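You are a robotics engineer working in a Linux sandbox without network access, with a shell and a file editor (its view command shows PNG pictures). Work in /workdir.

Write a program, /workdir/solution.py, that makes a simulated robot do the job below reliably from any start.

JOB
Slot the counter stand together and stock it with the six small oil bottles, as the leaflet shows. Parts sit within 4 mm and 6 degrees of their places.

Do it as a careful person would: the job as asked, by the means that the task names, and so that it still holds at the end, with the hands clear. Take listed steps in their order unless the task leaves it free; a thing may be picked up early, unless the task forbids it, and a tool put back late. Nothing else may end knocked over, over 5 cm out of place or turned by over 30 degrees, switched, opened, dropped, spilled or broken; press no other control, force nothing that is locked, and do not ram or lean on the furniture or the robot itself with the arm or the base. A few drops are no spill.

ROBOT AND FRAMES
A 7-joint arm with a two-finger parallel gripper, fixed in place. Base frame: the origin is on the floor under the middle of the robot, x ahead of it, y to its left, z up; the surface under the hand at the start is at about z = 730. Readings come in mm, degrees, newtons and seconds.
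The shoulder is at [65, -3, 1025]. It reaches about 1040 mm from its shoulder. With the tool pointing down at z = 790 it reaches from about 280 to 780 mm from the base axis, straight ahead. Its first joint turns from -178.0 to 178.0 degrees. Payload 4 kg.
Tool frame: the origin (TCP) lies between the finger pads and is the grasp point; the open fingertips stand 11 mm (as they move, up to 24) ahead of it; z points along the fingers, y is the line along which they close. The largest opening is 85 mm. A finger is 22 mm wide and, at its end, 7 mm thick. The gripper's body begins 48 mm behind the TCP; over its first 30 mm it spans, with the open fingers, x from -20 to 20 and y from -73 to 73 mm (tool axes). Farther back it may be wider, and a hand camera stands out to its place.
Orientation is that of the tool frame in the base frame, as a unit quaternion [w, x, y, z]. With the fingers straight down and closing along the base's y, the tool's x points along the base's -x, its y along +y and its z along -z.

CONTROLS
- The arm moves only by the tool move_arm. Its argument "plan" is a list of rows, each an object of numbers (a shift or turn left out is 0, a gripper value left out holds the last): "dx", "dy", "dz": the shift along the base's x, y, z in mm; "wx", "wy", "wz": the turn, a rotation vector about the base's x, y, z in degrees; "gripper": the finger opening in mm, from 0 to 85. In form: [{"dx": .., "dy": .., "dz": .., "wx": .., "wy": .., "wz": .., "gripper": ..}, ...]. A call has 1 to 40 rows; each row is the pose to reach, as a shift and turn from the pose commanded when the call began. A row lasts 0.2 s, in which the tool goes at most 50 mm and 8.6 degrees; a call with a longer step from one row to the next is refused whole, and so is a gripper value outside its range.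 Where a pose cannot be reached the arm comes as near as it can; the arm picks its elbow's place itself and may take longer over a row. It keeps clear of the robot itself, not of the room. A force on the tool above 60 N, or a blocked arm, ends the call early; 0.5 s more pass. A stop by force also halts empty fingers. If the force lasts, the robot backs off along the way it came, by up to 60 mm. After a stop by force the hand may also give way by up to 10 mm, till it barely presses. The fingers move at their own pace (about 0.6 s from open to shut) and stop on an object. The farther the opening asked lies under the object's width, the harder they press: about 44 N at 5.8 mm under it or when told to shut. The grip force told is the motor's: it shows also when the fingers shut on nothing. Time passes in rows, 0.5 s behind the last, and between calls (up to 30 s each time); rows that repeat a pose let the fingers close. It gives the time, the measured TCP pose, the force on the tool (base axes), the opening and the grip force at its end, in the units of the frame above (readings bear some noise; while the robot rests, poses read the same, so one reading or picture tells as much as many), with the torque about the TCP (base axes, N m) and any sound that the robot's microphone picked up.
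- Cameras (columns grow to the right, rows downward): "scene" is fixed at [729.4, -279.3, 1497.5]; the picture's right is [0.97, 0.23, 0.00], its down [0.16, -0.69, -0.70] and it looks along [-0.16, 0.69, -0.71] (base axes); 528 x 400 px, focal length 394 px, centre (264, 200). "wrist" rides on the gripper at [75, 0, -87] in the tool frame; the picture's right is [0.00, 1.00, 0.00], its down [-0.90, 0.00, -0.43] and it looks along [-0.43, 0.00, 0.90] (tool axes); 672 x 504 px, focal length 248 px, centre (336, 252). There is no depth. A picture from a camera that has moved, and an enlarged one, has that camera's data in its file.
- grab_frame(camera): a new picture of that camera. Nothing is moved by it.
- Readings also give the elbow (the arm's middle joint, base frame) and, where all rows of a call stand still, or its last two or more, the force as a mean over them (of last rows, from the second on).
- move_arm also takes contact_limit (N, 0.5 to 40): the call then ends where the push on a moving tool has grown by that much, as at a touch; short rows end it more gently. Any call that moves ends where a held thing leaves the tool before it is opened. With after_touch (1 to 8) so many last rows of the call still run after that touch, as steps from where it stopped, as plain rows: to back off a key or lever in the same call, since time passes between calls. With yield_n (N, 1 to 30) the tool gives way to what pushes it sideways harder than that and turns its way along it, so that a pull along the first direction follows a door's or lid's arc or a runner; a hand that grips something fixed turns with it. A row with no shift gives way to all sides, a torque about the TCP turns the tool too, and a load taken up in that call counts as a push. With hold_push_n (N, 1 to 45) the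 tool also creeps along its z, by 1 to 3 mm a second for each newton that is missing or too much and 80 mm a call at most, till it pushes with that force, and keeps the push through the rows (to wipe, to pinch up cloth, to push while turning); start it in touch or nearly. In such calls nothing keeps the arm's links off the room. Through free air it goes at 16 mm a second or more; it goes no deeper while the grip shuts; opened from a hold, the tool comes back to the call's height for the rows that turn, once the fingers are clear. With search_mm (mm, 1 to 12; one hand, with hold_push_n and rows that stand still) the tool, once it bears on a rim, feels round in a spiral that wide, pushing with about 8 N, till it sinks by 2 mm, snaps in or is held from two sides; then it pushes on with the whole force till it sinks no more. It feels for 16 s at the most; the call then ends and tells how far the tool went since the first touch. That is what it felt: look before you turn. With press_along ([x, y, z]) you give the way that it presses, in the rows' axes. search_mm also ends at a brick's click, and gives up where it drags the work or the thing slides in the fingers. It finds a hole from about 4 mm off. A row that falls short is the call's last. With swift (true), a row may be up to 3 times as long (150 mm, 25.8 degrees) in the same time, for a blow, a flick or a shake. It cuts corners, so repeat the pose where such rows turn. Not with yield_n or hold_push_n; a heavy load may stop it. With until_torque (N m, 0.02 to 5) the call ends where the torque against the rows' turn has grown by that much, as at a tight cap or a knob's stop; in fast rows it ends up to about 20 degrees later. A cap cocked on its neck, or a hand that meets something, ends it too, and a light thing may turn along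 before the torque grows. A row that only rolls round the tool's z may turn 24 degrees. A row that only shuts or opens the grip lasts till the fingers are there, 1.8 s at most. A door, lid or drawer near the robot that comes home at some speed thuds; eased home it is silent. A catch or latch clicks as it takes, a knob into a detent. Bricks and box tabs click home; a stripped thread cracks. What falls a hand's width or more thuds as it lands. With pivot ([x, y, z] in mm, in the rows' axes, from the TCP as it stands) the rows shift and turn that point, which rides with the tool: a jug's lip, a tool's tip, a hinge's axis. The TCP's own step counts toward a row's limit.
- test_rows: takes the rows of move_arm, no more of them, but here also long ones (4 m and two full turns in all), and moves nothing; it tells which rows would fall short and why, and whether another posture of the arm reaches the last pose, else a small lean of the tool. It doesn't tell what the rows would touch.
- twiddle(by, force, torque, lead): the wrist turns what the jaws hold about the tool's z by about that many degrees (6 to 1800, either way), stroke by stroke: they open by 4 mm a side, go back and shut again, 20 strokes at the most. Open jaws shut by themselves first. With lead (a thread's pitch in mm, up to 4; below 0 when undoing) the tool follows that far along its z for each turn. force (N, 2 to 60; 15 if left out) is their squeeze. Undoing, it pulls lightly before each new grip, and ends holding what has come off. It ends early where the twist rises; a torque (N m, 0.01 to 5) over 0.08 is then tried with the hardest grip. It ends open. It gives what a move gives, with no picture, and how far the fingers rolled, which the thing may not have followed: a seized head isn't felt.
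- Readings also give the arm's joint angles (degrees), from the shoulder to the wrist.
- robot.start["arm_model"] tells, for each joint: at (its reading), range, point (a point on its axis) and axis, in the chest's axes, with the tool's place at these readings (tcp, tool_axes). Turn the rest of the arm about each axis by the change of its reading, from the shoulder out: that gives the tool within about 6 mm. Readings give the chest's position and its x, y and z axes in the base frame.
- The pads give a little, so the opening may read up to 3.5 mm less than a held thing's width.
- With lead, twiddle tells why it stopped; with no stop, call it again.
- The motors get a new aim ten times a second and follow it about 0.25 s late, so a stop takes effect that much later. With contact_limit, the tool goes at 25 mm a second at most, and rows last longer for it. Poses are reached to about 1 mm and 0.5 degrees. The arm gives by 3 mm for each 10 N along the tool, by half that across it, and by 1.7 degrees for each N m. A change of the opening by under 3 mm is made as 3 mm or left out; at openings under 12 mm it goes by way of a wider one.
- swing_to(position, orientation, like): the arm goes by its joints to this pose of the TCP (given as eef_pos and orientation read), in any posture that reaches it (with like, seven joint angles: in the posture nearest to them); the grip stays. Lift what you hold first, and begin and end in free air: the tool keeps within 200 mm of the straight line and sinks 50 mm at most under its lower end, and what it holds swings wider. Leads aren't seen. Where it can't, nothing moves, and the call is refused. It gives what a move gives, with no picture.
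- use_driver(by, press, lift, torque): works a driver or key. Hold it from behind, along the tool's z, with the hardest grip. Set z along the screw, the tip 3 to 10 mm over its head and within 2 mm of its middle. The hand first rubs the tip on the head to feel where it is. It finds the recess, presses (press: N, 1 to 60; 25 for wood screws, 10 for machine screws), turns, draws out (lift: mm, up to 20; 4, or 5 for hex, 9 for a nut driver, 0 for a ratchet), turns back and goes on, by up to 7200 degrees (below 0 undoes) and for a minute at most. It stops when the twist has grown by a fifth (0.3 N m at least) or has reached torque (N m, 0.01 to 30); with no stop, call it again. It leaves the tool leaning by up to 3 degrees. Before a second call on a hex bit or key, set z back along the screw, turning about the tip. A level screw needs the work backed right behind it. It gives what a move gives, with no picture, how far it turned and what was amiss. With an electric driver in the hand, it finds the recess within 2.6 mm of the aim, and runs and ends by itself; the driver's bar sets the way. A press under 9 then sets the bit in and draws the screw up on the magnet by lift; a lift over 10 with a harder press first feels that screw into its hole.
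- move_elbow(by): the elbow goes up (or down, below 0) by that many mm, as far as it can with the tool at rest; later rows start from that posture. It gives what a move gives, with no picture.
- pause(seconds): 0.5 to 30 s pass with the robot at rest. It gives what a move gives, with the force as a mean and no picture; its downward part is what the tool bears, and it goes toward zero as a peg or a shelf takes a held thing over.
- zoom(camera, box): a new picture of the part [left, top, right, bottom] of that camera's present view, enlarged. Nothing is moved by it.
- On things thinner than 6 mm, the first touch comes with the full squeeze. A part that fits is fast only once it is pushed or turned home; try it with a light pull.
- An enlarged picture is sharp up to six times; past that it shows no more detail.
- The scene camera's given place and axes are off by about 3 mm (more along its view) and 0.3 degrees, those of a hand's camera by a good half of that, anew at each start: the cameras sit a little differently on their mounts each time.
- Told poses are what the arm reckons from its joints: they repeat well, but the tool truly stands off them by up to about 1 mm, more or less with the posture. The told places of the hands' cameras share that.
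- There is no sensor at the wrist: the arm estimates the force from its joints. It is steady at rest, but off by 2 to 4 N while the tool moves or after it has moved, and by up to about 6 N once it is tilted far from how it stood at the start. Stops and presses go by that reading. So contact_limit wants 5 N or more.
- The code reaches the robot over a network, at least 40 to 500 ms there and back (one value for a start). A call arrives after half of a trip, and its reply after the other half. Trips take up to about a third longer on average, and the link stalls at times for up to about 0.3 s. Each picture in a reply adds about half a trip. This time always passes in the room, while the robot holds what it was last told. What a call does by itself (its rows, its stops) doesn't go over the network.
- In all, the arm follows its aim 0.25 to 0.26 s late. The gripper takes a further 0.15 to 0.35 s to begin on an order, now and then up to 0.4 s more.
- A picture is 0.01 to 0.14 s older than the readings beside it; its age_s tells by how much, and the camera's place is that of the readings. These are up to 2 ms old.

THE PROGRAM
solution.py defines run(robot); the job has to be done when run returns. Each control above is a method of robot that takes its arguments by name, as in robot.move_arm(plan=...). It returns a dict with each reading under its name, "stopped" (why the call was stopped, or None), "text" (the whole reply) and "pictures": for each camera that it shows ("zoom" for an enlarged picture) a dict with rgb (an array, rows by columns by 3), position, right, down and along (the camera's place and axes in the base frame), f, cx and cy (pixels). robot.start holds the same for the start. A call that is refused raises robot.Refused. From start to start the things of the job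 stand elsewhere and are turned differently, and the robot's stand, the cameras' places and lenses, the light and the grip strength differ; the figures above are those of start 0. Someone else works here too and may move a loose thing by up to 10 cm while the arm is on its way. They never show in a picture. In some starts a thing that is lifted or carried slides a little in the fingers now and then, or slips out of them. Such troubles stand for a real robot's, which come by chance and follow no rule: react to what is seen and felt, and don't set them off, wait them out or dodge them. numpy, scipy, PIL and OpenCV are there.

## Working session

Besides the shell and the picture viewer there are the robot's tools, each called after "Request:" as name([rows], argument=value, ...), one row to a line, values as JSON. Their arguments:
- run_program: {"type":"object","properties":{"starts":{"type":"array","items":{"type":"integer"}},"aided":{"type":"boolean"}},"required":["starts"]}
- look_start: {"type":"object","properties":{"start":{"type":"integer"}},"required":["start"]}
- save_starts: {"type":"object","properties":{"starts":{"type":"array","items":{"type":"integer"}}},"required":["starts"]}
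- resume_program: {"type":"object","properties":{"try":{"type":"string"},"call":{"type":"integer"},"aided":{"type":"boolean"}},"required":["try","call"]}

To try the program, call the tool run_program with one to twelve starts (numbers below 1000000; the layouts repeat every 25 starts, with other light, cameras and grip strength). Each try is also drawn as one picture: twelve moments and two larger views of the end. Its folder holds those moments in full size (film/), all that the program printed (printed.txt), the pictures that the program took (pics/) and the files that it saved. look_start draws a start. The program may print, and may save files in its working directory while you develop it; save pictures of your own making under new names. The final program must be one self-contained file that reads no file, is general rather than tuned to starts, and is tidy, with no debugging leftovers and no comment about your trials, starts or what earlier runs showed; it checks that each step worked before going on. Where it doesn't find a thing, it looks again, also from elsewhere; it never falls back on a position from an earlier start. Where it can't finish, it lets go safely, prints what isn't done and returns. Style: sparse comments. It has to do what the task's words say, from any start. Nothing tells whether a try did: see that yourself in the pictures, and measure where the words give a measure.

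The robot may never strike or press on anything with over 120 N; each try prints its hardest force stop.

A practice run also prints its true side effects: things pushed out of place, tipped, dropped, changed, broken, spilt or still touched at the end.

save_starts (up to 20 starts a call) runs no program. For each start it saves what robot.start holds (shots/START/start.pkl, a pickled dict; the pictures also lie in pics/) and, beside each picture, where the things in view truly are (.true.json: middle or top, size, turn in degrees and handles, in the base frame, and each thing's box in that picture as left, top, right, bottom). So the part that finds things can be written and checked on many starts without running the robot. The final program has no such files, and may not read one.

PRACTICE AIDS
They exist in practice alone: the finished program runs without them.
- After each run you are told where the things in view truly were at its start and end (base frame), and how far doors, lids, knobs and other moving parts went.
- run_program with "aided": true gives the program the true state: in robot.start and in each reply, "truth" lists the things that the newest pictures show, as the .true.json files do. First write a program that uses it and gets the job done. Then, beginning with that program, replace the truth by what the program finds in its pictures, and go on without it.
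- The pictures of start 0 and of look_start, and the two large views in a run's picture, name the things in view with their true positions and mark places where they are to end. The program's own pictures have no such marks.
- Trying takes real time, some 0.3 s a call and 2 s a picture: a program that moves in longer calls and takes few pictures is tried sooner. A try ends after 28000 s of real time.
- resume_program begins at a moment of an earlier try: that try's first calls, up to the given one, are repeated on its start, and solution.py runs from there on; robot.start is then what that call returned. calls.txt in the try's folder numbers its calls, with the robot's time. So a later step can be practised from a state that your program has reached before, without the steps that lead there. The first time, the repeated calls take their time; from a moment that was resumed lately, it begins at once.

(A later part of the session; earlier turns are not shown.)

```bash
cd /workdir; cat dev/e_plan.py dev/f_site.py
```

```text
# ---------------------------------------------------------------- the plan

class Seat:
    """A part's place in the stand (x along the shelves, y to the back), and the heights where it enters a gap."""

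    def __init__(self, shape, x, y, z, entries, yaw=0., dodge=0.):
        self.shape, self.entries, self.dodge = shape, entries, dodge
        self.depth, self.ledge = max(entries), min(entries)
        self.pose = frame(x, y, FOOT_HEIGHT - TAB + z, yaw)

    def way_down(self, z, bottom, radius):
        """Offsets along a narrow helix, which is slow at the entries, so that no edge sticks on a rim."""
        offsets = []
        while z > bottom:
            z = max(bottom, z - (.2 if any(-5.5 < z - entry < 2 for entry in self.entries) else 1.))
            angle, r = len(offsets) * np.pi / 4, radius * min(1., (z - bottom) / 1.5)
            offsets.append((r * np.cos(angle), r * np.sin(angle), z))
        return offsets


FORK = (26, 14, 12)
STEPS = [*(Seat(PANEL, x, 0, 0, (TAB,), yaw=90) for x in (-SPAN, SPAN)),
         Seat(BRACE, 0, 39, 29, (45, 27, 18)),
         Seat(SHELF, 0, -39, 26, (38, 6), dodge=8), Seat(SHELF, 0, 39, 68, (38, 6), dodge=8),
         Seat(GREEN_RAIL, 0, 0, 86, FORK), Seat(YELLOW_RAIL, 0, -78, 44, FORK),
         *(Seat(GREEN_BOTTLE, x, 39, 74, (6,)) for x in POCKETS),
         *(Seat(YELLOW_BOTTLE, x, -39, 32, (6,)) for x in POCKETS),
         Seat(SIGN, 0, 78, 181, FORK)]
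LEFT, RIGHT = PANELS = STEPS[:2]
KIT = (PANEL, *BOARDS, SHELF, GREEN_BOTTLE, YELLOW_BOTTLE)
RACK_SLOTS = {PANEL: 42., BRACE: 0., SIGN: 0., GREEN_RAIL: -42., YELLOW_RAIL: -42.}


def hold(x, tips, lean, width):
    """The tool over x, leaning toward +x, with the lowest corner of its fingers at the height `tips`."""
    a = np.radians(lean)
    return tool_at(x, 0, tips + fingertip(width) * np.cos(a) + 11 * abs(np.sin(a)), 0, lean)


class Grip:
    """A way to hold a part: the tool's pose and its way off in the part's frame, and how little it is liked.

    Only a firm grip is true enough for a seat; the others serve to set a fallen part upright.
    """

    def __init__(self, cost, tool, width, opening, away, firm=False):
        self.cost, self.tool, self.firm = cost, tool, firm
        self.width, self.opening, self.away = width, opening, np.array(away, float)

    def rolled(self):
        return Grip(self.cost + .5, self.tool @ frame(yaw=180), self.width, self.opening, self.away)


def flat_grips(x, z, half, sides, width, leans):
    """Grips on the edges of a part that lies on a face, with the fingertips just over the table."""
    ways = []
    for face, side, lean in itertools.product((1, -1), sides, leans):
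        table, a = twist((x, face * half, z, face * 90, 0, 0)) @ frame(yaw=side), np.radians(lean)
        tool = table @ hold((11 * np.cos(a) - fingertip(width) * np.sin(a)) * (lean > 0), .5, lean, width)
        ways.append(Grip(2 + abs(lean - 30) / 15 + abs(x) / 80, tool, width, width + 20, (0, -face * 45, 0)))
    return ways


@functools.lru_cache(None)
def grips(shape):
    """The ways to hold a part, best first."""
    top = shape.high[2]
    if shape is PANEL:
        ways = [Grip(abs(lean - 26) / 8, hold(2, 55, lean, 9), 9, 30, (0, 0, 70), True) for lean in (26, 34)]
        for x, z in ((0, 97), (78, 110), (78, 160)):
            ways += flat_grips(x, z, 4.5, (90, 270), 22, (0, 22, 30, 38))
    elif shape is SHELF:
        ways = [Grip(abs(lean - 6) / 6 + abs(x) / 15, hold(x, 2, lean, 54), 54, 70, (0, 0, 50), not x)
                for lean in (-6, 0, 6) for x in (0, -60, 60)]
        for x, lean, side in itertools.product((0, -45, 45, -80, 80), (0, 20, 35, 48), (0, 180)):
            cost, turn = 2 + lean / 20 + abs(x) / 40, frame(x, yaw=side)
            ways.append(Grip(cost, turn @ hold(0, 2 if lean else 6, lean, 54), 54, 66, (0, 0, 50)))
            turn = turn @ twist((0, 0, 6, 90, 0, 0))
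            ways.append(Grip(cost + 1, turn @ hold(0, 10, lean, 12), 12, 30, apply(turn, (0, 0, 45)) - turn[:3, 3]))
    elif shape.rounds:
        ways = [Grip(abs(lean - 15) / 10, hold(-16 * np.sin(np.radians(lean)), 100, lean, 2 * CAP), 2 * CAP, 42,
                     (0, 0, 35) if lean < 50 else (-42, 0, 0), lean < 50)
                for lean in (5, 15, 25, 33, 40, 46, 55, 65, 78, 90)]
        ways += [Grip(5 + abs(lean - 60) / 30, tool_at(0, 0, 55, 0, lean) @ frame(z=-14), 38.4, 54, (-45, 0, 0))
                 for lean in (45, 60, 75, 90, 105, 120, 135)]
    else:
        ways = [Grip(abs(lean - 16) / 8 + (25 - cover) / 6 + abs(x) / 10,
                     hold(x - .25 * lean, max(6, top - cover), lean, 6), 6, 22, (0, 0, top + 10), lean < 30)
                for lean in (16, 24, 35, 45, 54) for cover in (25, 18, 13) for x in (0, -25, 25, -50, 50)]
        for x in (0, -55, 55):
            ways += flat_grips(x, top / 2, 3, (0, 180), top, (0, 22, 30, 38))[:8]
    ways += [grip.rolled() for grip in ways if not grip.firm]
    ways = [grip for grip in ways if grip.firm or gap(body(grip.opening), grip.tool, shape, np.eye(4)) > 2]
    return sorted(ways, key=lambda grip: grip.cost)


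POST_GRIPS = [Grip(abs(lean - 25) / 10, hold(78 - 16 * np.sin(np.radians(lean)), 188, lean, 9), 9, 30, (0, 0, 40), True)
              for lean in (15, 25, 35, 45)]


def drags(thing):
    """Ways to draw a lying part along with shut fingers, each with the bearings that it may go in.

    They press on its top; a bottle, which rolls, is also raked from behind.
    """
    shape, pose, ways = thing.shape, thing.pose, []
    spot = apply(pose, (25, 0, 55) if shape is PANEL else shape.middle)
    top = max(z for z in range(60) if box_distance(apply(inv(pose), [spot + (0, 0, z)]), shape.boxes) <= 0)
    axis = yaw_of(pose @ frame(pitch=90))
    for side, lean in itertools.product(range(0, 360, 30), (0, 20, 35, 48)):
        a, level = np.radians(lean), inv(pose) @ frame(*spot, axis + side)
        corner = (11 * np.cos(a) - fingertip(0) * np.sin(a)) * (lean > 0)
        away = pose[2, :3] * 40
        ways.append((Grip(0, level @ hold(corner, top, lean, 0), 0, 0, away),
                     axis + np.arange(0, 360, 180 if shape.rounds else 20), 12))
        if shape.rounds and side % 180 == 90:
            ways.append((Grip(0, level @ hold(corner + (24 if lean else 35), .36 * lean - 8, lean, 0), 0, 0, away),
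                         [axis + side + 180], 0))
    return ways


def turns(shape):
    """Turns about the upright that leave a part looking the same."""
    return [frame(yaw=yaw) for yaw in range(0, 360, 15 if shape.rounds else 360 if shape is PANEL else 180)]


def nearest_turn(shape, place, pose):
    return max(turns(shape), key=lambda turn: np.sum((place @ turn)[:3, :3] * pose[:3, :3]))


def workable(base, margin):
    """Whether the arm reaches every seat of a stand at this pose."""
    def spare(seat, turn):
        tool = base @ seat.pose @ turn @ grips(seat.shape)[0].tool
        return min(slack(tool), slack(shifted(tool, z=seat.depth + 14)))
    return all(max(spare(seat, turn) for turn in turns(seat.shape)) > margin for seat in STEPS if not seat.shape.rounds)


def strain(pose, grip, rise):
    """How badly it suits the arm to hold a part at a pose, and to come there from above."""
    tool, hand = pose @ grip.tool, body(grip.opening).wire
    if np.any(apply(tool, hand)[:, 2] < TABLE + np.where(hand[:, 2] < -40, 5, .5)):
        return np.inf
    spare = min(slack(tool), slack(shifted(tool, z=rise)))
    above = (within_reach(shifted(tool, z=z)) for z in (50, 100, 160) if tool[2, 3] + z < 1000)
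    if spare <= 0 or any(slack(T) < -5 for T in above):
        return np.inf
    return max(0, 20 - spare) / 10 + abs(roll(tool)) / 120 + twisted(tool)


def room(pose, grip, things):
    """The least gap, up to 12 mm, that the open hand leaves to things on its way to a part at a pose."""
    tool, away, least = pose @ grip.tool, pose[:3, :3] @ grip.away, 12.
    near = [t for t in things if norm(t.middle()[:2] - apply(tool, (0, 0, -100))[:2]) < 350]
    for shift, thing in itertools.product((0 * away, .2 * away, .5 * away, away, away + (0, 0, 45)), near):
        if least > 1:
            least = gap(body(grip.opening), within_reach(shifted(tool, *shift)), thing.shape, thing.pose, least)
    return least


def blocked(thing, shift, things):
    """Whether a part, moved by a shift, would run into one of these things."""
    steps = np.linspace(0, shift, int(norm(shift) / 8) + 2)[1:]
    for other in things:
        least = gap(thing.shape, thing.pose, other.shape, other.pose, 4) - 1.5
        if any(gap(thing.shape, shifted(thing.pose, *step), other.shape, other.pose, 4) < least for step in steps):
            return True
    return False


def headroom(points, things, floor, margin):
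    """How far points have to rise to pass over a height and these things."""
    rise = floor - points[:, 2].min()
    for thing in things:
        longest = thing.pose[:3, np.argmax(norm(thing.pose[:2, :3], axis=0) * (thing.shape.high - thing.shape.low))]
        flat = frame(*thing.pose[:2, 3], 0, np.degrees(np.arctan2(longest[1], longest[0])))
        p = apply(inv(flat), points)
        for box in thing.shape.boxes:
            c = apply(inv(flat) @ thing.pose, corners(box))
            over = np.all((p[:, :2] > c[:, :2].min(0) - 16) & (p[:, :2] < c[:, :2].max(0) + 16), axis=1)
            if over.any():
                rise = max(rise, c[:, 2].max() + margin - p[over, 2].min())
    return rise


def on_floor(shape, pose, floor):
    return shifted(pose, z=floor - apply(pose, np.vstack([shape.wire, shape.points]))[:, 2].min())


def settled(thing):
    """The part laid exactly level on the table or in a rack, if it nearly lies so."""
    shape, pose, middle = thing.shape, thing.pose, thing.middle()
    if shape.rounds:
        pose = pose @ frame(yaw=np.degrees(np.arctan2(-pose[2, 1], -pose[2, 0])))
    axis = pose[:3, np.abs(pose[2, :3]).argmax()]
    level = twist(np.r_[middle, np.degrees(np.cross(axis * np.sign(axis[2]), (0, 0, 1)))]) @ frame(*-middle) @ pose
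    for floor in (TABLE, RACKED):
        rest = on_floor(shape, level, floor)
        if norm(apply(rest, shape.wire) - apply(pose, shape.wire), axis=1).max() < (6.5 if shape.rounds else 3.5):
            return Thing(shape, rest)
    return Thing(shape, pose)


# ---------------------------------------------------------------- the workplace

class Site:
    """What is known of the table and the stand, and the looks and moves that find it out."""

    def __init__(self, robot):
        self.robot, self.arm = robot, Arm(robot)
        self.wide = robot.start['pictures']['wrist']
        self.wood = table_tint(self.wide['rgb'])
        self.lens = np.eye(4)
        self.base = self.ground = self.load = None
        self.loose, self.racks, self.placed = [], [], {}

    def built(self, but=None):
        return [Thing(seat.shape, self.base @ pose) for seat, pose in self.placed.items() if seat is not but]

    def whole(self):
        return Shape.joined([(FOOT, np.eye(4))] + [(s.shape, T) for s, T in self.placed.items() if not s.shape.rounds])

    def surroundings(self, but=None):
        stand = [] if self.base is None else [Thing(FOOT, self.base)] + self.built(but)
        return [thing for thing in self.loose + self.racks if thing is not but] + stand

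    def screens(self, but=None):
        """What may hide a part from the camera."""
        return [t for t in self.surroundings(but) if t.shape not in (FOOT, RACK)]

    def carried(self):
        return Thing(self.load.shape, self.arm.pose @ self.load.pose)

    def target(self, seat):
        """A seat's pose in the stand, following the parts that bear it as they really stand."""
        x, y, z = seat.pose[:3, 3]
        if seat.shape.rounds:
            bearers = [(s, (x, y, z)) for s in self.placed if s.shape is SHELF and s.pose[1, 3] == y]
        else:
            bearers = [(s, (s.pose[0, 3], y, z + 15)) for s in PANELS if s in self.placed]
        if seat.shape is PANEL or not bearers:
            return seat.pose
        moves = np.array([apply(self.placed[s] @ inv(s.pose), p) - p for s, p in bearers])
        skew = np.degrees((moves[-1, 1] - moves[0, 1]) / (2 * SPAN))
        return shifted(seat.pose, *moves.mean(0)[:2]) @ frame(yaw=skew)

    def deviation(self, seat, pose):
        """How far a part at a pose is off a seat: a shift and a turn in the seat's axes."""
        place = self.base @ self.target(seat)
        return untwist(inv(place) @ pose @ inv(nearest_turn(seat.shape, place, pose)))

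    def lean(self, panel):
        """How many degrees a panel leans to the right."""
        return np.degrees(self.placed[panel][0, 2])

    def seated(self, seat):
        """Whether a part sits in its place; for the sign, the stand must be upright too."""
        if seat not in self.placed:
            return False
        off = np.abs(self.deviation(seat, self.base @ self.placed[seat]))
        shift, tilt = (3.8, 4.) if seat.shape.rounds else (3., 3.) if seat.shape is PANEL else (3.4, 2.)
        upright = seat.shape is not SIGN or abs(self.placed[seat][0, 3]) < 2.2
        return off[:3].max() < shift and off[4] < tilt and (off[3] < 5.5 or seat.shape is PANEL) and upright

    def lodged(self, seat, pose):
        """Whether a part stands in the gap that leads to its seat."""
        off = self.deviation(seat, pose)
        aside, tilt = (8, 16) if seat.shape in BOARDS else (5, 10)
        return abs(off[0]) < 13 and abs(off[1]) < aside and -5 < off[2] < seat.depth - 2 and norm(off[3:5]) < tilt

    def travel(self, goal):
        """Up, across and down: with an empty hand above everything, with a part no higher than need be."""
        arm, points = self.arm, body(round(self.arm.width)).wire
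        if self.load:
            points = np.vstack([points, self.load.points()])
        things, floor = self.surroundings(), TABLE + 32 if self.load else OVERHEAD
        line = [arm.aim] + (arc if twisted(arm.aim) or twisted(goal) else path)(arm.aim, goal, 25)
        rises = ndimage.maximum_filter1d([headroom(apply(T, points), things, floor, 22) for T in line], 3)
        z = np.array([T[2, 3] for T in line]) + rises
        z = z if self.load else z.clip(min(arm.aim[2, 3], goal[2, 3]))
        z = np.minimum(np.maximum.accumulate(z), np.maximum.accumulate(z[::-1])[::-1])
        z[0], z[-1] = max(z[0], arm.aim[2, 3]), max(z[-1], goal[2, 3])
        k = np.arange(len(z))
        z = (z - 25. * np.abs(k - k[:, None])).max(1)
        line = [shifted(T, z=height - T[2, 3]) for T, height in zip(line, z)]
        log('  arc', round(min(slack(within_reach(T)) for T in line)), posture(goal).round()) if twisted(arm.aim) or twisted(goal) else 0  #dbg
        near = shifted(goal, z=min(90., line[-1][2, 3] - goal[2, 3]))
        arm.run(path(arm.aim, line[0], 25) + line[1:] + path(line[-1], near, 25))
        if near[2, 3] > goal[2, 3] + .1 and arm.feel(goal, 15, 12):
            raise Trouble('something is in the way')
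< truncated lines 293-308 >
...  picture = self.robot.grab_frame(camera='wrist')['pictures']['wrist']
        else:
            size = np.array(self.wide['rgb'].shape[1::-1])
            q = apply(inv(self.arm.pose @ MOUNT @ self.lens), around)
            pixels = q[:, :2] / np.maximum(q[:, 2:], 1) * self.wide['f'] + (self.wide['cx'], self.wide['cy'])
            low, high = (pixels.min(0) - 14).clip(0, size), (pixels.max(0) + 14).clip(0, size)
            span = np.ceil(np.clip(((high - low) / size).max(), .25, 1) * 168) / 168 * size
            corner = np.round((low + high - span) / 2).clip(0, size - span)
            box = [int(round(v)) for v in (*corner, *(corner + span))]
            picture = self.robot.zoom(camera='wrist', box=box)['pictures']['zoom']
        view = View(picture, self.wood)
        self.arm.adopt(view.told @ inv(MOUNT))
        view.pose = view.told @ self.lens
        view.hand = [Thing(body(round(self.arm.width), False), self.arm.pose)]
        keep(self, view)  #dbg
        return view

    def tour(self, stations, around=None):
        views = []
        for pose in stations:
            self.travel(within_reach(pose))
            views.append(self.picture(around))
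        return views

    def close_up(self, thing):
        """Enlarged pictures of a part that is between the fingers."""
        shape, camera = thing.shape, self.arm.pose @ MOUNT
        points = apply(thing.pose, shape.points)
        seen = apply(inv(camera), points)
        rows = seen[:, 1] / seen[:, 2]
        shown = (seen[:, 2] > 0) & (rows > -1) & (rows < .3)
        shown &= ~hidden(points, camera[:3, 3], thing.pose, shape.boxes, -1.3)
        if shown.sum() < 2:
            return [self.picture()]
        middle = (rows[shown].min() + rows[shown].max()) / 2
        halves = [shown] if shape.rounds else [shown & (rows < middle), shown & (rows >= middle)]
        return [self.picture(points[half]) for half in halves]

    def detect(self, views, shape, z, around, count, earlier=()):
        """Up to `count` of a part that stands at height z or where it did before, and some doubtful ones."""
        search = Search(views, shape, self.screens())
        guesses = [t.pose for t in earlier if t.pose[2, 2] > .9999] + search.guesses(z, around, 600, count + 5)
        weighed = [search.weigh(guess, (10, 10, 0, 0, 0, 0 if shape.rounds else 4)) for guess in guesses]
        taken, found, doubtful = [t for t in self.surroundings() if t.shape is not RACK], [], []
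        for merit, thing in ranked(weighed):
            merit += .25 * any(norm(thing.middle() - t.middle()) < 3 for t in earlier)
            if merit > .8 and not any(map(thing.overlaps, taken + found + doubtful)):
                log('  found' if len(found) < count and merit > 1.2 else '    weak', shape.name, round(merit, 2), thing.pose[:3, 3], round(yaw_of(thing.pose)), off(self, shape, thing.pose))  #dbg
                (found if len(found) < count and merit > 1.2 else doubtful).append(thing)
        return found, doubtful

    def examine(self, guess):
        """Look at a spot from several sides; gives the part that lies there in whatever pose, or None."""
        shape, spot = guess.shape, guess.middle()
        radius, angle = norm(spot[:2] - SHOULDER[:2]), bearing(frame(*spot))
        stations = [station(max(radius + out, 380), angle + np.degrees(aside / radius), 1035, lean=lean)
                    for out, aside, lean in ((-40, -150, 20), (-170, 0, 25), (-40, 150, 20), (40, 0, 5))]
        views = self.tour(stations, np.vstack([guess.points(), spot + ring(shape.radii.max() + 15, 0, 8)]))
        search = Search(views, shape, self.surroundings() if shape is SHELF else self.screens())
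        flip = twist(np.r_[shape.middle, 180, 0, 0]) @ frame(*-shape.middle)
        poses = [t.pose for t in [guess] + Hull(search, spot, 180, 3).guesses(2)]
        weighed = [search.weigh(pose @ turn, shape.leeway) for pose in poses for turn in (np.eye(4), flip)]
        if shape in BOARDS:
            weighed += [search.weigh(t.pose @ frame(x), shape.leeway) for _, t in ranked(weighed)[:2] for x in (-12, 12)]
        merit, thing = max(weighed, key=lambda w: w[0] + .1 * (shape is SHELF) * np.sign(w[1].pose[2, 2]))
        log('  examined', shape.name, np.array([w[0] for w in weighed]), thing.middle(), thing.pose[2, :3], off(self, shape, thing.pose))  #dbg
        for v in views: mark(v, shape, thing.pose, search.others)  #dbg
        if merit > .82 and not any(thing.overlaps(t) for t in self.screens() if t.shape is shape):
            return settled(thing)

    def calibrate(self):
        """Find how the camera really sits on the hand, from views of the foot."""
        radius, angle = min(norm(self.base[:2, 3] - SHOULDER[:2]), 620), bearing(self.base)
        views = self.tour([station(radius + lean, angle, 1005, turn, lean)
                           for turn, lean in ((135, 0), (45, 0), (0, 25), (-45, 0), (-135, 0))],
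                          Thing(FOOT, self.base).points())
        start, x = fit(views, FOOT, self.base, (10, 10, 0, 0, 0, 3))[0], np.zeros(9)

        def foot(x):
            return start @ frame(x[6], x[7], 0, x[8])

        def misses(x):
            return np.concatenate([(e.offsets(foot(x), e.view.told @ twist(x[:6])) - offset) * merit
                                   for e, offset, merit in found] + [x[:6] * (.3, .3, .3, 3, 3, 3)])

        for gate in (6, 4, 2, 1, .8):
            sets = [Edges(view, FOOT, foot(x), gate) for view in views]
            found = [(e, *e.match(foot(x), gate)) for e in sets if e.count]
            x = least_squares(misses, x, loss='soft_l1', f_scale=.5).x
            for view in views:
                view.pose = view.told @ twist(x[:6])
        support = fit(views, FOOT, foot(x), (1, 1, 0, 0, 0, .3))[1]
        log('lens', x, support)  #dbg
        if support > .55:
            self.lens, self.base = twist(x[:6]), foot(x)
        return support > .55

    def find_foot(self):
        scene = self.robot.start['pictures']['scene']
        eye, along = np.array(scene['position']), np.array(scene['along'])
        angle = bearing(frame(*(eye + along * (TABLE - eye[2]) / along[2])))
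        for shift in (0, -40, 40, 0):
            self.base = None
            views = self.tour([station(560, angle + shift + a, 1090, lean=15) for a in (20, -20)])
            self.wood = table_tint(np.vstack([view.rgb for view in views]))
            found, doubtful = self.detect(views, FOOT, TABLE, station(560, angle + shift, 0)[:2, 3], 1)
            for foot in (found + doubtful)[:1]:
                self.base = foot.pose
                if self.calibrate():
                    if abs(wrap(yaw_of(self.base) + 90 - bearing(self.base))) > 90:
                        self.base = self.base @ frame(yaw=180)
                    return
        raise Trouble('the foot was not found')

    def find_stand(self, views):
        """Search for a stand that has been moved."""
        whole, rated = self.whole(), []
        for shape, T in [(FOOT, np.eye(4))] + [(s.shape, s.pose) for s in self.placed if not s.shape.rounds]:
            for pose in Search(views, shape, []).guesses(TABLE + T[2, 3], apply(self.base, T[:3, 3]), 220, 3):
                base = pose @ nearest_turn(shape, pose, self.base @ T) @ inv(T)
                if abs(wrap(yaw_of(base) - yaw_of(self.base))) < 90:
                    rated.append(fit(views, whole, base, (12, 12, 0, 0, 0, 4), rivals=2)[::-1])
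        log('  restand', [(round(s, 2), *b[:2, 3].round()) for s, b in ranked(rated)])  #dbg
        if not rated or ranked(rated)[0][0] < .35:
            raise Trouble('the stand was not found again')
        self.base = ranked(rated)[0][1]

    def missing(self, shape):
        return sum(s.shape is shape and s not in self.placed for s in STEPS) - sum(t.shape is shape for t in self.loose)

    def take_stock(self):
        """Find the stand again, and all the parts that are not yet in it."""
        angle, views, earlier, doubtful = bearing(self.base), [], list(self.loose), []
        for fan in ([(560, -34, 15), (700, -20, 32), (560, 0, 15), (700, 20, 32), (560, 34, 15)],
                    [(620, 50, 25), (420, 22, 10), (420, -22, 10), (620, -50, 25)]):
            views += self.tour([station(r, angle + a, 1090, lean=lean) for r, a, lean in fan])
            if not self.sight_foot(views, 8):
                self.find_stand(views)
            for shape in KIT:
                self.loose = [t for t in self.loose if t.shape is not shape]
                if self.missing(shape):
                    found, weak = self.detect(views, shape, RACKED if shape in RACK_SLOTS else TABLE, self.base[:2, 3],
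                                              self.missing(shape), [t for t in earlier if t.shape is shape])
                    self.loose, doubtful = self.loose + found, weak[:1] + doubtful
            if not any(map(self.missing, KIT)):
                break
        for thing in self.loose:
            self.note_rack(thing)
        for shape in filter(self.missing, KIT):
            log('hunt', shape.name)  #dbg
            search = Search(views, shape, self.surroundings() if shape is SHELF else self.screens())
            guesses = Hull(search, self.base[:2, 3], 520, 6).guesses(4) + earlier + doubtful
            guesses += [Thing(shape, self.base @ seat.pose @ frame(z=z)) for seat in STEPS for z in (2, seat.ledge)
                        if seat.shape is shape and seat not in self.placed]
            seen = []
            for _, guess in ranked([search.weigh(t.pose, shape.leeway) for t in guesses if t.shape is shape])[:5]:
                log('    guess', round(_, 2), guess.middle(), off(self, shape, guess.pose))  #dbg
                if self.missing(shape) and not any(guess.overlaps(t) for t in seen + self.screens() if t.shape is shape):
                    seen.append(guess)
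                    self.loose += filter(None, [self.examine(guess)])
        if self.ground is None:
            points = np.vstack([t.points() for t in self.surroundings()])[:, :2]
            self.ground = cv2.convexHull(points.astype(np.float32))[:, 0]

    def note_rack(self, thing):
        """Place a rack by a part that stands in it; its y points toward the foot."""
        if thing.shape not in RACK_SLOTS or abs(thing.pose[2, 3] - RACKED) > .01:
            return
        pose = thing.pose @ frame(yaw=0 if (inv(thing.pose) @ self.base)[1, 3] > 0 else 180)
        rack = Thing(RACK, pose @ frame(0, -RACK_SLOTS[thing.shape], TABLE - RACKED))
        apart = [norm(rack.middle() - other.middle()) for other in self.racks]
        if min(apart, default=np.inf) < 6:
            self.racks[np.argmin(apart)] = rack
        elif min(apart, default=np.inf) > 170 and len(self.racks) < 2:
            self.racks.append(rack)

    def sight(self, thing, views, spread):
        """Correct a loose part's place and heading from pictures; tells whether they show it."""
        shape = thing.shape
        turn = 0 if shape.rounds and thing.pose[2, 2] > .9 else spread / 2.5
        level = inv(thing.pose) @ frame(*thing.middle(), yaw_of(thing.pose))
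        pose, support = fit(views, shape, thing.pose, (spread, spread, 0, 0, 0, turn), self.screens(thing), level)
        log('  sight', untwist(inv(thing.pose @ level) @ pose @ level), round(support, 2), off(self, shape, pose))  #dbg
        for v in views: mark(v, shape, pose, self.screens(thing))  #dbg
        if support > .6:
            thing.pose = pose
        return support > .6

    def sight_foot(self, views, spread):
        base, support = fit(views, FOOT, self.base, (spread, spread, 0, 0, 0, spread / 3), self.screens())
        log('  foot', untwist(inv(self.base) @ base), round(support, 2))  #dbg
        if support > .5:
            self.base = base
        return support > .5

    def sight_stand(self):
        """Correct the stand's pose from a look past the hand."""
        whole, view = self.whole(), self.picture()
        screens = [t for t in self.screens() if t.shape.rounds] + ([self.carried()] if self.load else [])
        base, support = fit([view], whole, self.base, (5, 5, 0, 0, 0, 1.5), screens)
        log('  stand', untwist(inv(self.base) @ base), round(support, 2))  #dbg
        mark(view, whole, base, screens)  #dbg
        if support < .5:
            raise Trouble('the stand is not where it was')
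        self.base = base

    def sight_held(self, firm):
        """See where the part sits in the fingers; tells whether it is seen there."""
        shape = self.load.shape
        views = self.close_up(self.carried())
        part, pads = self.carried().pose, inv(self.load.pose) @ frame(z=12)
        spread = 9, 1.5, 9, 2, 8, 2
        if firm:
            pads = frame(*pads[:3, 3])
            spread = ((0, 1.5, 9, 0, 0, 1) if shape in BOARDS else (.3, 1.5, 9, 1, 3, 0) if shape.rounds else
                      (2, 1.5, 9, 1, 6, 1))
        pose, support = fit(views, shape, part, spread, pivot=pads)
        log('  in hand', untwist(inv(part @ pads) @ pose @ pads), round(support, 2), off(self, shape, pose))  #dbg
        for v in views: mark(v, shape, pose)  #dbg
        if support > .5:
            self.load.pose = inv(self.arm.pose) @ pose
        return support > .5

    def inspect(self, sides=(0,)):
        """Look at the stand from the front and measure where its parts sit; gives the seats that look empty."""
        stations = []
        for x in sides:
            options = [self.base @ tool_at(x, -back, z, 90, lean)
                       for back, z, lean in ((160, 290, 38), (110, 310, 28), (50, 340, 18), (20, 340, 8))]
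            stations.append(max(options, key=lambda tool: min(slack(tool), 10)))
        views = self.tour(stations, np.vstack([t.points() for t in [Thing(FOOT, self.base)] + self.built()]))
        if not self.sight_foot(views, 6) and not self.sight_foot(views, 20):
            raise Trouble('the stand is not where it was')
        empty = []
        for seat in filter(self.placed.__contains__, STEPS):
            shape = seat.shape
            spread = ((1, 1.5, 5, 6, 1.5, .5) if shape is PANEL else (2, 1.5, 6, 2, 2, .5) if shape is SHELF else
                      (2, 2, 6, 3, 3, 0) if shape.rounds else (3, 1, 8, 1.5, 3, .3))
            guesses = [self.target(seat)]
            if norm(self.deviation(seat, self.base @ self.placed[seat])[:3]) > 2:
                guesses.append(self.placed[seat])
            pose, support = max((fit(views, shape, self.base @ guess, spread, self.screens(seat), frame(z=6))
                                 for guess in guesses), key=lambda result: result[1])
            log('  sits', shape.name, untwist(inv(self.base @ seat.pose) @ pose), round(support, 2), off(self, shape, pose))  #dbg
            mark(views[0], shape, pose, self.screens(seat))  #dbg
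            if support > .4:
                self.placed[seat] = inv(self.base) @ pose
            else:
                empty.append(seat)
        return empty
```

```bash
cd /workdir; cat dev/g_job.py
```

```text
# ---------------------------------------------------------------- seating a part

class Descent:
    """Brings the held part down into its seat. The joints are snug, so a part stays where it is let go."""

    def __init__(self, site, seat, place):
        self.site, self.arm, self.seat = site, site.arm, seat
        self.target = site.target(seat)
        self.turn = nearest_turn(seat.shape, site.base @ self.target, place)

    def tool(self, x=0., y=0., z=0., pitch=0.):
        return self.site.base @ self.target @ frame(x, y, z, 0, pitch) @ self.turn @ inv(self.site.load.pose)

    def place(self):
        """The part's pose in the stand."""
        return inv(self.site.base) @ self.site.carried().pose @ inv(self.turn)

    def offset(self):
        return (inv(self.target) @ self.place())[:3, 3]

    def sight(self):
        if not self.site.sight_held(True):
            raise Trouble(f'the {self.seat.shape.name} is not seen in the fingers')

    def ease(self, top, bottom, radius, aside, pitch):
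        arm, seat = self.arm, self.seat
        limit, lag = (8, 3.5) if seat.shape is PANEL or seat.shape.rounds else (12, 5.5)
        poses = [self.tool(aside + x, y, z, pitch * np.clip((z - seat.ledge + 4) / 2.5, 0, 1))
                 for x, y, z in seat.way_down(top, bottom, radius)]
        for k in range(0, len(poses), 20):
            stopped = arm.follow(poses[k:k + 20], contact_limit=limit)
            log('    eased', radius, self.offset(), 'lag', round(arm.pose[2, 3] - arm.aim[2, 3], 1), arm.force, bool(stopped))  #dbg
            if stopped or arm.pose[2, 3] > arm.aim[2, 3] + lag:
                return

    def lower(self, bottom, enough, aside=0., pitch=0.):
        """Down toward a height, again in other circles after a catch; tells whether it got low enough."""
        seat, arm = self.seat, self.arm
        for radius in (1.4, 2., 1.4, 2.6, 1.4, 3.2):
            top = min(self.offset()[2], seat.depth) + 3
            arm.feel(self.tool(aside, 0, top, pitch), 3)
            self.ease(top, bottom, radius, aside, pitch)
            if self.offset()[2] < enough:
                return True
            arm.follow([shifted(arm.pose, z=.5)])
            log('  CAUGHT', seat.shape.name, self.offset())  #dbg
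            self.sight()
            if self.offset()[2] < enough:
                return True
        return False

    def push(self):
        shape = self.seat.shape
        self.arm.feel(self.tool(z=-12), 1.5, 6 if shape.rounds else 10 if shape is PANEL else 15)
        log('  pushed', self.site.deviation(self.seat, self.site.carried().pose), self.arm.force, self.arm.reply['torque'])  #dbg
        if self.offset()[2] < -6:
            raise Trouble(f'the {shape.name} has missed its seat')

    def sweep(self):
        """Bring the brace down aslant, which draws both loose panels to their stops and so under its notches."""
        arm, ledge = self.arm, self.seat.ledge
        self.target = shifted(self.target, -self.target[0, 3])
        if not self.lower(ledge + 14, ledge + 19, 7):
            return
        for x, z, limit in ((-3.4, ledge + .5, 14), (-3.4, ledge - 3, 14), (-6.3, ledge - 2.5, 14), (-1.5, ledge - 4, 14),
                            (-1.5, -5, 18)):
            stopped = arm.feel(self.tool(x, 0, z), .7, limit)
            log('    swept', self.offset(), arm.force, stopped)  #dbg
        arm.press_to(self.tool(.5, 0, self.offset()[2] - 5), 25)
        log('    centred', self.offset(), arm.force)  #dbg

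    def run(self, lodged, go):
        """Seat the part; gives the pose in the stand that it was brought to."""
        seat, arm, board = self.seat, self.arm, self.seat.shape in BOARDS
        if not lodged:
            self.site.travel(self.tool(y=-seat.dodge, z=seat.depth + 20))
            self.sight()
            self.site.sight_stand()
        ends = apply(inv(self.target) @ self.place(), [(-SPAN, 0, 0), (SPAN, 0, 0)])[:, 2]
        log('  ends', ends) if lodged else 0  #dbg
        if board and ends.max() < seat.ledge - 2.5:
            self.push()
        else:
            if lodged and board:
                arm.feel(self.tool(self.offset()[0], 0, seat.depth - 6), 1.5, 20)
            if seat.shape is BRACE:
                self.sweep()
            elif self.lower(0, seat.ledge - 3 if board else 4, pitch=board * lodged * (-1) ** go):
                self.push()
        if self.offset()[2] > seat.depth - 4:
            raise Trouble(f'the {seat.shape.name} does not go in')
        if seat.shape is SIGN and self.offset()[2] < 4:
            self.site.overdraw = np.clip(self.site.overdraw - .8 * lodged * self.target[0, 3], -7, 7)
            arm.press_to(self.tool(self.site.overdraw - self.target[0, 3], 0, -6), 25)
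            log('  squared', self.place()[:3, 3] - seat.pose[:3, 3], arm.force)  #dbg
        return self.place()


# ---------------------------------------------------------------- the job

PATIENCE = 12
UP = np.array([0., 0., 200.])


class Job(Site):
    """Picks, carries and seats the parts, and sets right what goes amiss."""

    def __init__(self, robot):
        super().__init__(robot)
        self.grip = self.origin = None
        self.overdraw = 0.
        self.tries, self.failed = collections.Counter(), collections.Counter()
        self.chance = np.random.default_rng(0)

    def trespass(self, points):
        """How far points come, low down, over ground beyond the kit, where unknown things may stand."""
        known = cv2.convexHull(np.vstack([self.ground, SHOULDER[:2]]).astype(np.float32))
        low = [p for p in points if p[2] < OVERHEAD + 60]
        return max([0.] + [30 - cv2.pointPolygonTest(known, tuple(map(float, p[:2])), True) for p in low])

    def best_pose(self, poses, grip, rise, things):
        """Of some poses of a part, the one that suits a grip best, with its cost."""
        wrist = apply(grip.tool, [(0, 0, -100), (0, 0, -200), (0, 0, -300)])
        costs = [strain(pose, grip, rise) + self.trespass(apply(pose, wrist)) / 40 for pose in poses]
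        best = np.inf, None
        for k in np.argsort(costs)[:24]:
            if costs[k] >= best[0]:
                break
            free = room(poses[k], grip, things)
            if free > 1.2 and costs[k] + (12 - free) / 5 < best[0]:
                best = costs[k] + (12 - free) / 5, poses[k]
        return best

    def plan(self, thing, ways, places, rise, others):
        """The grip, the part's pose and the place that go best together, or None."""
        least, best = np.inf, None
        for grip in ways:
            cost = grip.cost + 1.5 * self.failed[grip]
            if cost < least:
                taking, pose = self.best_pose([thing.pose @ turn for turn in turns(thing.shape)], grip, 25, others)
                if cost + taking < least:
                    setting, place = self.best_pose(places, grip, rise, others) if places else (0, pose)
                    if cost + taking + setting < least:
                        least, best = cost + taking + setting, (grip, pose, place)
        log('  plan', round(least, 1)) if best else 0  #dbg
        return best

    def free_places(self, thing, rolls):
        """Poses on clear ground among the kit at which a part may be set down, rolled about its x."""
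        def cells(points):
            return np.round((points[:, :2] - self.base[:2, 3]) / 5 + 200).astype(np.int32).clip(0, 399)
        shape, rated = thing.shape, []
        clear = cv2.fillConvexPoly(np.zeros((400, 400), np.uint8), cells(self.ground), 1)
        for other in self.surroundings(thing):
            cv2.fillConvexPoly(clear, cv2.convexHull(cells(other.points())), 0)
        clear = 5 * ndimage.distance_transform_edt(clear).T
        for spot in self.chance.permutation(np.argwhere(clear > 20))[:2000]:
            pose = frame(*(self.base[:2, 3] + 5 * (spot - 200)), 0, self.chance.uniform(0, 360))
            pose = pose @ twist((0, 0, 0, self.chance.choice(rolls), 0, 0))
            pose = pose @ frame(*-shape.middle, yaw=90 if shape.rounds else 0)
            least = clear[tuple(cells(apply(pose, shape.wire)).T)].min()
            if least > 15:
                far = max(norm(pose[:2, 3] - SHOULDER[:2]) - 560, 0) / 5 + norm(pose[:2, 3] - thing.pose[:2, 3]) / 20
                rated.append((min(least, 40) - far, pose))
        return [on_floor(shape, pose, TABLE) for _, pose in ranked(rated)[:150]]

    def end_places(self, thing):
        """Poses of a board on end in a rack's wide slot, its top edge toward the robot."""
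        places, shape = [], thing.shape
        for rack, bar, turn in itertools.product(self.racks, (-35, 35), turns(shape)):
            slot = rack.pose @ frame(bar, RACK_SLOTS[PANEL], RACKED - TABLE)
            slot = slot @ frame(yaw=0 if (inv(slot) @ frame(*SHOULDER))[0, 3] > 0 else 180)
            place = slot @ frame(-shape.middle[2], 0, BOARD_END, pitch=90) @ turn
            if all(gap(shape, place, other.shape, other.pose) > 12 for other in self.screens(thing)):
                places.append(place)
        return places

    def choose(self, thing, seat):
        """The next stage for a part, with its plan: its seat if it stands upright, else a step toward that."""
        shape, others = thing.shape, self.surroundings(thing)
        ways, firm = grips(shape), [grip for grip in grips(shape) if grip.firm]

        def stages():
            if self.lodged(seat, thing.pose):
                yield 'lodged', firm, None, 0
            elif blocked(thing, UP, self.screens(thing)):
                return
            elif thing.pose[2, 2] > .85:
                yield 'seat', firm, [self.base @ seat.pose @ turn for turn in turns(shape)], seat.depth + 14
            if self.racks and shape in BOARDS and abs(thing.pose[2, 1]) > .7:
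                yield 'end', ways, self.end_places(thing), 25
            yield 'aside', ways, self.free_places(thing, (0,)), 25
            yield 'aside', ways, self.free_places(thing, (-50, 50) if shape is SHELF else (-90, 90)), 25

        for stage, options, places, rise in stages():
            best = (places or stage == 'lodged') and self.plan(thing, options, places, rise, others)
            if best:
                return stage, *best

    def plan_drag(self, thing):
        """How to draw a part to where it can be gripped, or else at least toward the robot."""
        shape, others, options = thing.shape, self.surroundings(thing), []

        @functools.lru_cache(None)
        def outcome(angle, length):
            pull = apply(frame(yaw=angle), (length, 0, 0))
            if length > 15 and blocked(thing, pull, others):
                return np.inf, pull
            end = Thing(shape, shifted(thing.pose, *pull))
            free = min(gap(shape, end.pose, t.shape, t.pose, 40) for t in others)
            return (abs(norm(end.middle()[:2] - SHOULDER[:2]) - 480) / 4 + self.trespass(end.middle()[None]) - free
                    + 30 * self.chance.random()), pull

        for grip, angles, press in drags(thing):
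            cost = strain(thing.pose, grip, 25)
            if cost < np.inf and room(thing.pose, grip, others) > 1.2:
                for angle, length in itertools.product(angles, (15, 45, 75, 105, 145)):
                    worth, pull = outcome(angle, length)
                    options.append((worth + 5 * cost, grip, pull, press))
        best, judged = None, set()
        for cost, grip, pull, press in sorted(options, key=lambda option: option[0]):
            way = [shifted(thing.pose, *(pull * t)) for t in (.25, .5, .75, 1)]
            if cost < np.inf and tuple(pull) not in judged and all(self.best_pose([T], grip, 25, others)[1] is not None
                                                                   for T in way):
                judged.add(tuple(pull))
                best = best or (grip, pull, press)
                end = Thing(shape, way[-1])
                if not blocked(end, UP, self.screens(thing)) and self.plan(end, grips(shape), None, 0, others):
                    return grip, pull, press
        if not best:
            raise Trouble(f'there is no way to hold the {shape.name}')
        return best

    def drag(self, thing):
        arm, (grip, pull, press) = self.arm, self.plan_drag(thing)
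        log('stage drag', thing.shape.name, pull, press, 'lean', round(np.degrees(np.arccos(-(thing.pose @ grip.tool)[2, 2]))))  #dbg
        self.straighten()
        arm.fingers(0)
        tool = thing.pose @ grip.tool
        self.travel(within_reach(shifted(tool, z=30)))
        if arm.feel(shifted(tool, z=-press), 2.5, 6) == bool(press):
            log('  touched', arm.pose[:3, 3] - tool[:3, 3], arm.force)  #dbg
            arm.go(shifted(arm.aim, z=-press / 5))
            log('  pressed', arm.force)  #dbg
            arm.feel(shifted(arm.aim, *pull), 3, 20)
            log('  dragged', arm.pose[:3, 3] - tool[:3, 3], arm.force)  #dbg
            thing.pose = shifted(thing.pose, *(arm.pose - tool)[:2, 3])
        arm.go(shifted(arm.aim, z=30), 9)
        self.look_again(thing)

    def draw_near(self):
        """Pull the foot toward the robot by its far edge, if the back of the stand would be out of reach."""
        arm = self.arm
        for _ in range(3):
            if workable(self.base, 3):
                return
            options = []
            for (side, half), drift in itertools.product(((90, 95), (270, 95), (0, 125), (180, 125)), (0, -.2, .2)):
                rim = self.base @ frame(yaw=side) @ frame(half)
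                for length in range(10, 200, 8):
                    pull = rim[:3, :3] @ (-length, drift * length, 0)
                    if workable(shifted(self.base, *pull), 8):
                        free = min((gap(FOOT, shifted(self.base, *(pull * t)), thing.shape, thing.pose, 10.)
                                    for thing in self.loose + self.racks for t in (.3, .6, 1)), default=10.)
                        options.append((length + 20 * abs(drift) + 5 * (10 - free) + 999 * (free < 2), rim, pull))
                        break
            if not options:
                raise Trouble('the stand is out of reach')
            cost, rim, pull = min(options, key=lambda option: option[0])
            log('pull', cost, pull)  #dbg
            tool = max((rim @ tool_at(24, 0, 21, 0, lean) for lean in (20, 28, 36, 44)), key=lambda T: min(slack(T), 15))
            arm.fingers(85)
            self.travel(shifted(tool, z=50))
            if self.sight_foot([self.picture()], 6) and not arm.feel(tool, 5):
                arm.feel(shifted(tool, *(pull - 14 * rim[:3, 0])), 5, 25)
                arm.go(shifted(arm.aim, *(10 * rim[:3, 0])), 5)
                self.base = shifted(self.base, *pull)
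            self.inspect()

    def holding(self):
        return -4.5 < self.arm.width - self.grip.width < 2.5

    def pick(self, thing, grip):
        shape, arm = thing.shape, self.arm

        def tool(back=0.):
            return thing.pose @ frame(*(grip.away * back)) @ grip.tool

        log('pick', shape.name, grip.tool[:3, 3], 'lean', round(np.degrees(np.arccos(-tool()[2, 2]))), 'firm' * grip.firm, posture(tool()).round())  #dbg
        arm.fingers(grip.opening)
        self.travel(within_reach(tool(1)))
        if not self.sight(thing, [self.picture(thing.points())], 8):
            raise Trouble(f'the {shape.name} is not where it was')
        arm.go(tool(.88))
        self.grip = grip
        arm.feel(tool(), 4, 6)
        if norm((arm.pose - tool())[:3, 3]) < 3.5 and (self.sight(thing, self.close_up(thing), 3) or not grip.firm):
            if norm(untwist(inv(tool()) @ arm.pose)) > 1.5:
                arm.feel(tool(), 2)
            arm.fingers(0)
            log('  width', arm.width, arm.force, arm.reply['grasp_force'])  #dbg
            if self.holding():
                self.note_rack(thing)
                self.loose.remove(thing)
                self.load = Thing(shape, inv(arm.pose) @ thing.pose)
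                return
        self.failed[grip] += 1
        self.release()
        raise Trouble(f'the {shape.name} was not gripped')

    def lift(self):
        """Draw the part up along the fingers' pads."""
        arm = self.arm
        up = (0, 0, 1) - arm.aim[2, 1] * arm.aim[:3, 1]
        if arm.feel(shifted(arm.aim, *(24 * up / norm(up))), 5, 15):
            raise Trouble(f'the {self.load.shape.name} is caught')

    def release(self):
        arm, grip = self.arm, self.grip
        arm.fingers(grip.opening)
        self.load = None
        away = (arm.aim @ inv(grip.tool))[:3, :3] @ grip.away
        arm.go(shifted(arm.aim, *(away * (36 / norm(away) if grip.firm else 1.2))), 9)

    def set_down(self, place):
        """Lower the held part onto a place, feeling for a slot there; tells whether it came all the way down."""
        arm = self.arm
        self.travel(shifted(place, z=36) @ inv(self.load.pose))
        self.sight_held(self.grip.firm)
        for aside in (0, 1, -1, 2, -2, 3.5, -3.5):
            tool = place @ frame(y=aside) @ inv(self.load.pose)
            arm.feel(shifted(tool, z=16), 3)
            arm.feel(shifted(tool, z=-10), 1.5, 6)
            log('  set down', aside, arm.pose[:3, 3] - tool[:3, 3], arm.force)  #dbg
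            if arm.pose[2, 3] < tool[2, 3] + 6:
                return True
            arm.go(shifted(arm.aim, z=5))
        return False

    def lean_over(self):
        """Tip a board that stands on end away from the hand, so that it comes to rest on its slot's rim."""
        arm, board = self.arm, self.carried()
        normal = board.pose[:3, 1] * np.sign(board.pose[:3, 1] @ arm.pose[:3, 2])
        pivot = board.middle() - (0, 0, BOARD_END - 6)

        def tipped(angle):
            return twist(np.r_[pivot, angle * np.cross((0, 0, 1), normal)]) @ frame(*-pivot)

        arm.follow([shifted(tipped(angle), z=.6) @ arm.pose for angle in range(2, 17, 2)], contact_limit=8)
        return Thing(board.shape, tipped(21) @ board.pose)

    def put_back(self):
        """Set the held part down where it came from, or else on what is below it."""
        arm, down = self.arm, False
        with contextlib.suppress(Trouble):
            down = self.origin is not None and not arm.feel(shifted(arm.aim, z=30), 5, 15) and self.set_down(self.origin)
        if not down:
            arm.feel(shifted(arm.aim, z=TABLE - 5 - self.carried().points()[:, 2].min()), 2.5, 6)
        thing = self.carried()
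        self.release()
        return thing

    def review(self, seats, sides=(0,)):
        """Measure the stand, and count parts as loose that are not in the gaps of their seats; tells if none is."""
        empty, well = self.inspect(sides), True
        log('  lean', [round(float(self.lean(s)), 1) for s in PANELS if s in self.placed], built_truth(self))  #dbg
        for seat in seats:
            pose = self.base @ self.placed[seat]
            if seat in empty or not self.lodged(seat, pose):
                log('  AMISS', seat.shape.name, seat in empty, self.deviation(seat, pose))  #dbg
                del self.placed[seat]
                self.loose.append(Thing(seat.shape, pose))
                well = False
        return well

    def movable(self):
        """The parts in the stand that no later part holds down."""
        placed = [seat for seat in STEPS if seat in self.placed]
        return [seat for seat in placed if seat in STEPS[5:] or seat is placed[-1] or placed[-1] in PANELS]

    def pending(self):
        """The first seat that is empty, or whose part does not sit right and can still be seen to."""
        return next((seat for seat in STEPS if seat not in self.placed
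                     or seat in self.movable() and not self.seated(seat) and self.tries[seat] < 7), None)

    def askew(self, seat):
        """Whether the panels should be set upright before a part goes into this seat."""
        if seat in (*PANELS, None) or STEPS[-1] in self.placed or self.tries[seat, 'plumb'] > 2:
            return False
        left, right = self.lean(LEFT), self.lean(RIGHT)
        if seat.shape is BRACE and (seat not in self.placed or self.placed[seat][2, 3] > seat.pose[2, 3] + seat.ledge - 3):
            return False
        if seat.shape is SIGN:
            return abs(left - right) > .45 or abs(left) > 1.5
        return not seat.shape.rounds and (abs(left - right) > 1 or abs(left) > 1.5)

    def plumb(self, panel, shifts):
        """Take a panel by the top of its tall post and draw that to these distances from upright."""
        arm, thing = self.arm, Thing(PANEL, self.base @ self.placed[panel])
        best = self.plan(thing, POST_GRIPS, None, 0, self.surroundings(panel))
        if not best:
            return
        grip = self.grip = best[0]
        tool = thing.pose @ grip.tool
        self.travel(shifted(tool, z=40))
        self.sight_stand()
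        if not arm.feel(self.base @ self.placed[panel] @ grip.tool, 5, 6):
            arm.fingers(0)
            for x in shifts if self.holding() else ():
                arm.press_to(self.base @ shifted(panel.pose, x, 0, -4) @ grip.tool, 20)
                log('  plumbed', x, (inv(self.base) @ arm.pose @ inv(grip.tool))[:3, 3] - panel.pose[:3, 3], arm.force)  #dbg
                self.placed[panel] = panel.pose
        self.release()

    def square_up(self):
        """Set both panels upright. A left one that leans in comes out only when the right one pushes it."""
        left = self.lean(LEFT)
        self.straighten()
        pushing = left > .7 and STEPS[2] in self.placed
        if pushing or abs(self.lean(RIGHT)) > .2:
            self.plumb(RIGHT, (-min(7 + 3.4 * left, 14), 0) if pushing else (0,))
            self.inspect()
        if abs(self.lean(LEFT)) > .2:
            self.plumb(LEFT, (0,))

    def advance(self, seat):
        """Take a part for this seat one stage on."""
        def distance(thing):
            whim = 60 * max(self.tries[seat] - 4, 0) * self.chance.random()
            return norm(thing.middle() - near) + whim - 999 * self.lodged(seat, thing.pose)

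        near = next((t.middle() for t in self.loose if seat is LEFT and t.shape is BRACE),
                    apply(self.base @ seat.pose, seat.shape.middle))
        if seat in self.placed:
            self.loose.append(Thing(seat.shape, self.base @ self.placed.pop(seat)))
        thing = min((t for t in self.loose if t.shape is seat.shape), key=distance, default=None)
        if not thing:
            raise Trouble(f'the {seat.shape.name} was not found')
        snap(self)  #dbg
        choice = self.choose(thing, seat)
        if not choice:
            return self.drag(thing)
        stage, grip, thing.pose, place = choice
        log('stage', stage, seat.shape.name, self.tries[seat])  #dbg
        self.straighten()
        self.origin = None
        self.pick(thing, grip)
        if stage != 'lodged':
            self.lift()
            self.origin = thing.pose
        if stage in ('seat', 'lodged'):
            self.placed[seat] = Descent(self, seat, place).run(stage == 'lodged', self.tries[seat])
            self.release()
            if not self.review([seat]):
                raise Trouble(f'the {seat.shape.name} is not in its place')
            return
        if not self.set_down(place):
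            raise Trouble(f'the {seat.shape.name} could not be set down')
        thing = self.lean_over() if stage == 'end' else settled(self.carried())
        self.release()
        self.loose.append(thing)
        if thing.pose[2, 2] < .99:
            self.look_again(thing)

    def look_again(self, thing):
        self.straighten()
        self.travel(station(480, bearing(thing.pose), 1090))
        self.loose.remove(thing)
        self.loose += filter(None, [self.examine(thing)])

    def let_go(self):
        """Empty the hand and take it out of the way; notes where a part that it held may be."""
        if self.load:
            thing = self.carried()
            try:
                self.arm.rest()
                if self.holding():
                    thing = self.put_back()
            finally:
                self.load = None
                self.loose.append(thing)
            tell(self)  #dbg
        self.straighten()

    def work(self):
        """Go through the steps till a last look finds all well; gives what went amiss last otherwise."""
        self.straighten()
        self.find_foot()
        self.take_stock()
        amiss, sure = None, True
        while max(self.tries.values(), default=0) < PATIENCE:
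            seat = self.pending()
            try:
                if not sure:
                    self.tries[seat, 'look'] += 1
                    self.let_go()
                    self.take_stock()
                    sure = self.review(self.movable(), (-90, 0, 90))
                elif self.askew(seat):
                    self.tries[seat, 'plumb'] += 1
                    self.square_up()
                    sure = self.review(self.movable())
                elif seat:
                    self.tries[seat] += 1
                    self.draw_near()
                    self.advance(seat)
                else:
                    sure = self.review(self.movable(), (-90, 0, 90))
                    if not self.pending():
                        return None
            except (Trouble, self.robot.Refused) as trouble:
                log('TROUBLE', trouble, self.load and (self.load.shape.name, self.carried().middle()))  #dbg
                amiss, sure = trouble, False
        return amiss or 'a part does not stay in its place'


def run(robot):
    robot = Spy(robot)  #dbg
    job = Job(robot)
    try:
        amiss = job.work()
        if amiss:
            print('Stopped:', amiss)
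            job.let_go()
    except (Trouble, robot.Refused) as trouble:
        print('Stopped:', trouble)
    finally:  #dbg
        dump(job)  #dbg
    for name, count in collections.Counter(seat.shape.name for seat in STEPS if not job.seated(seat)).items():
        print(f'Not done: {count} x {name} not in place')
```

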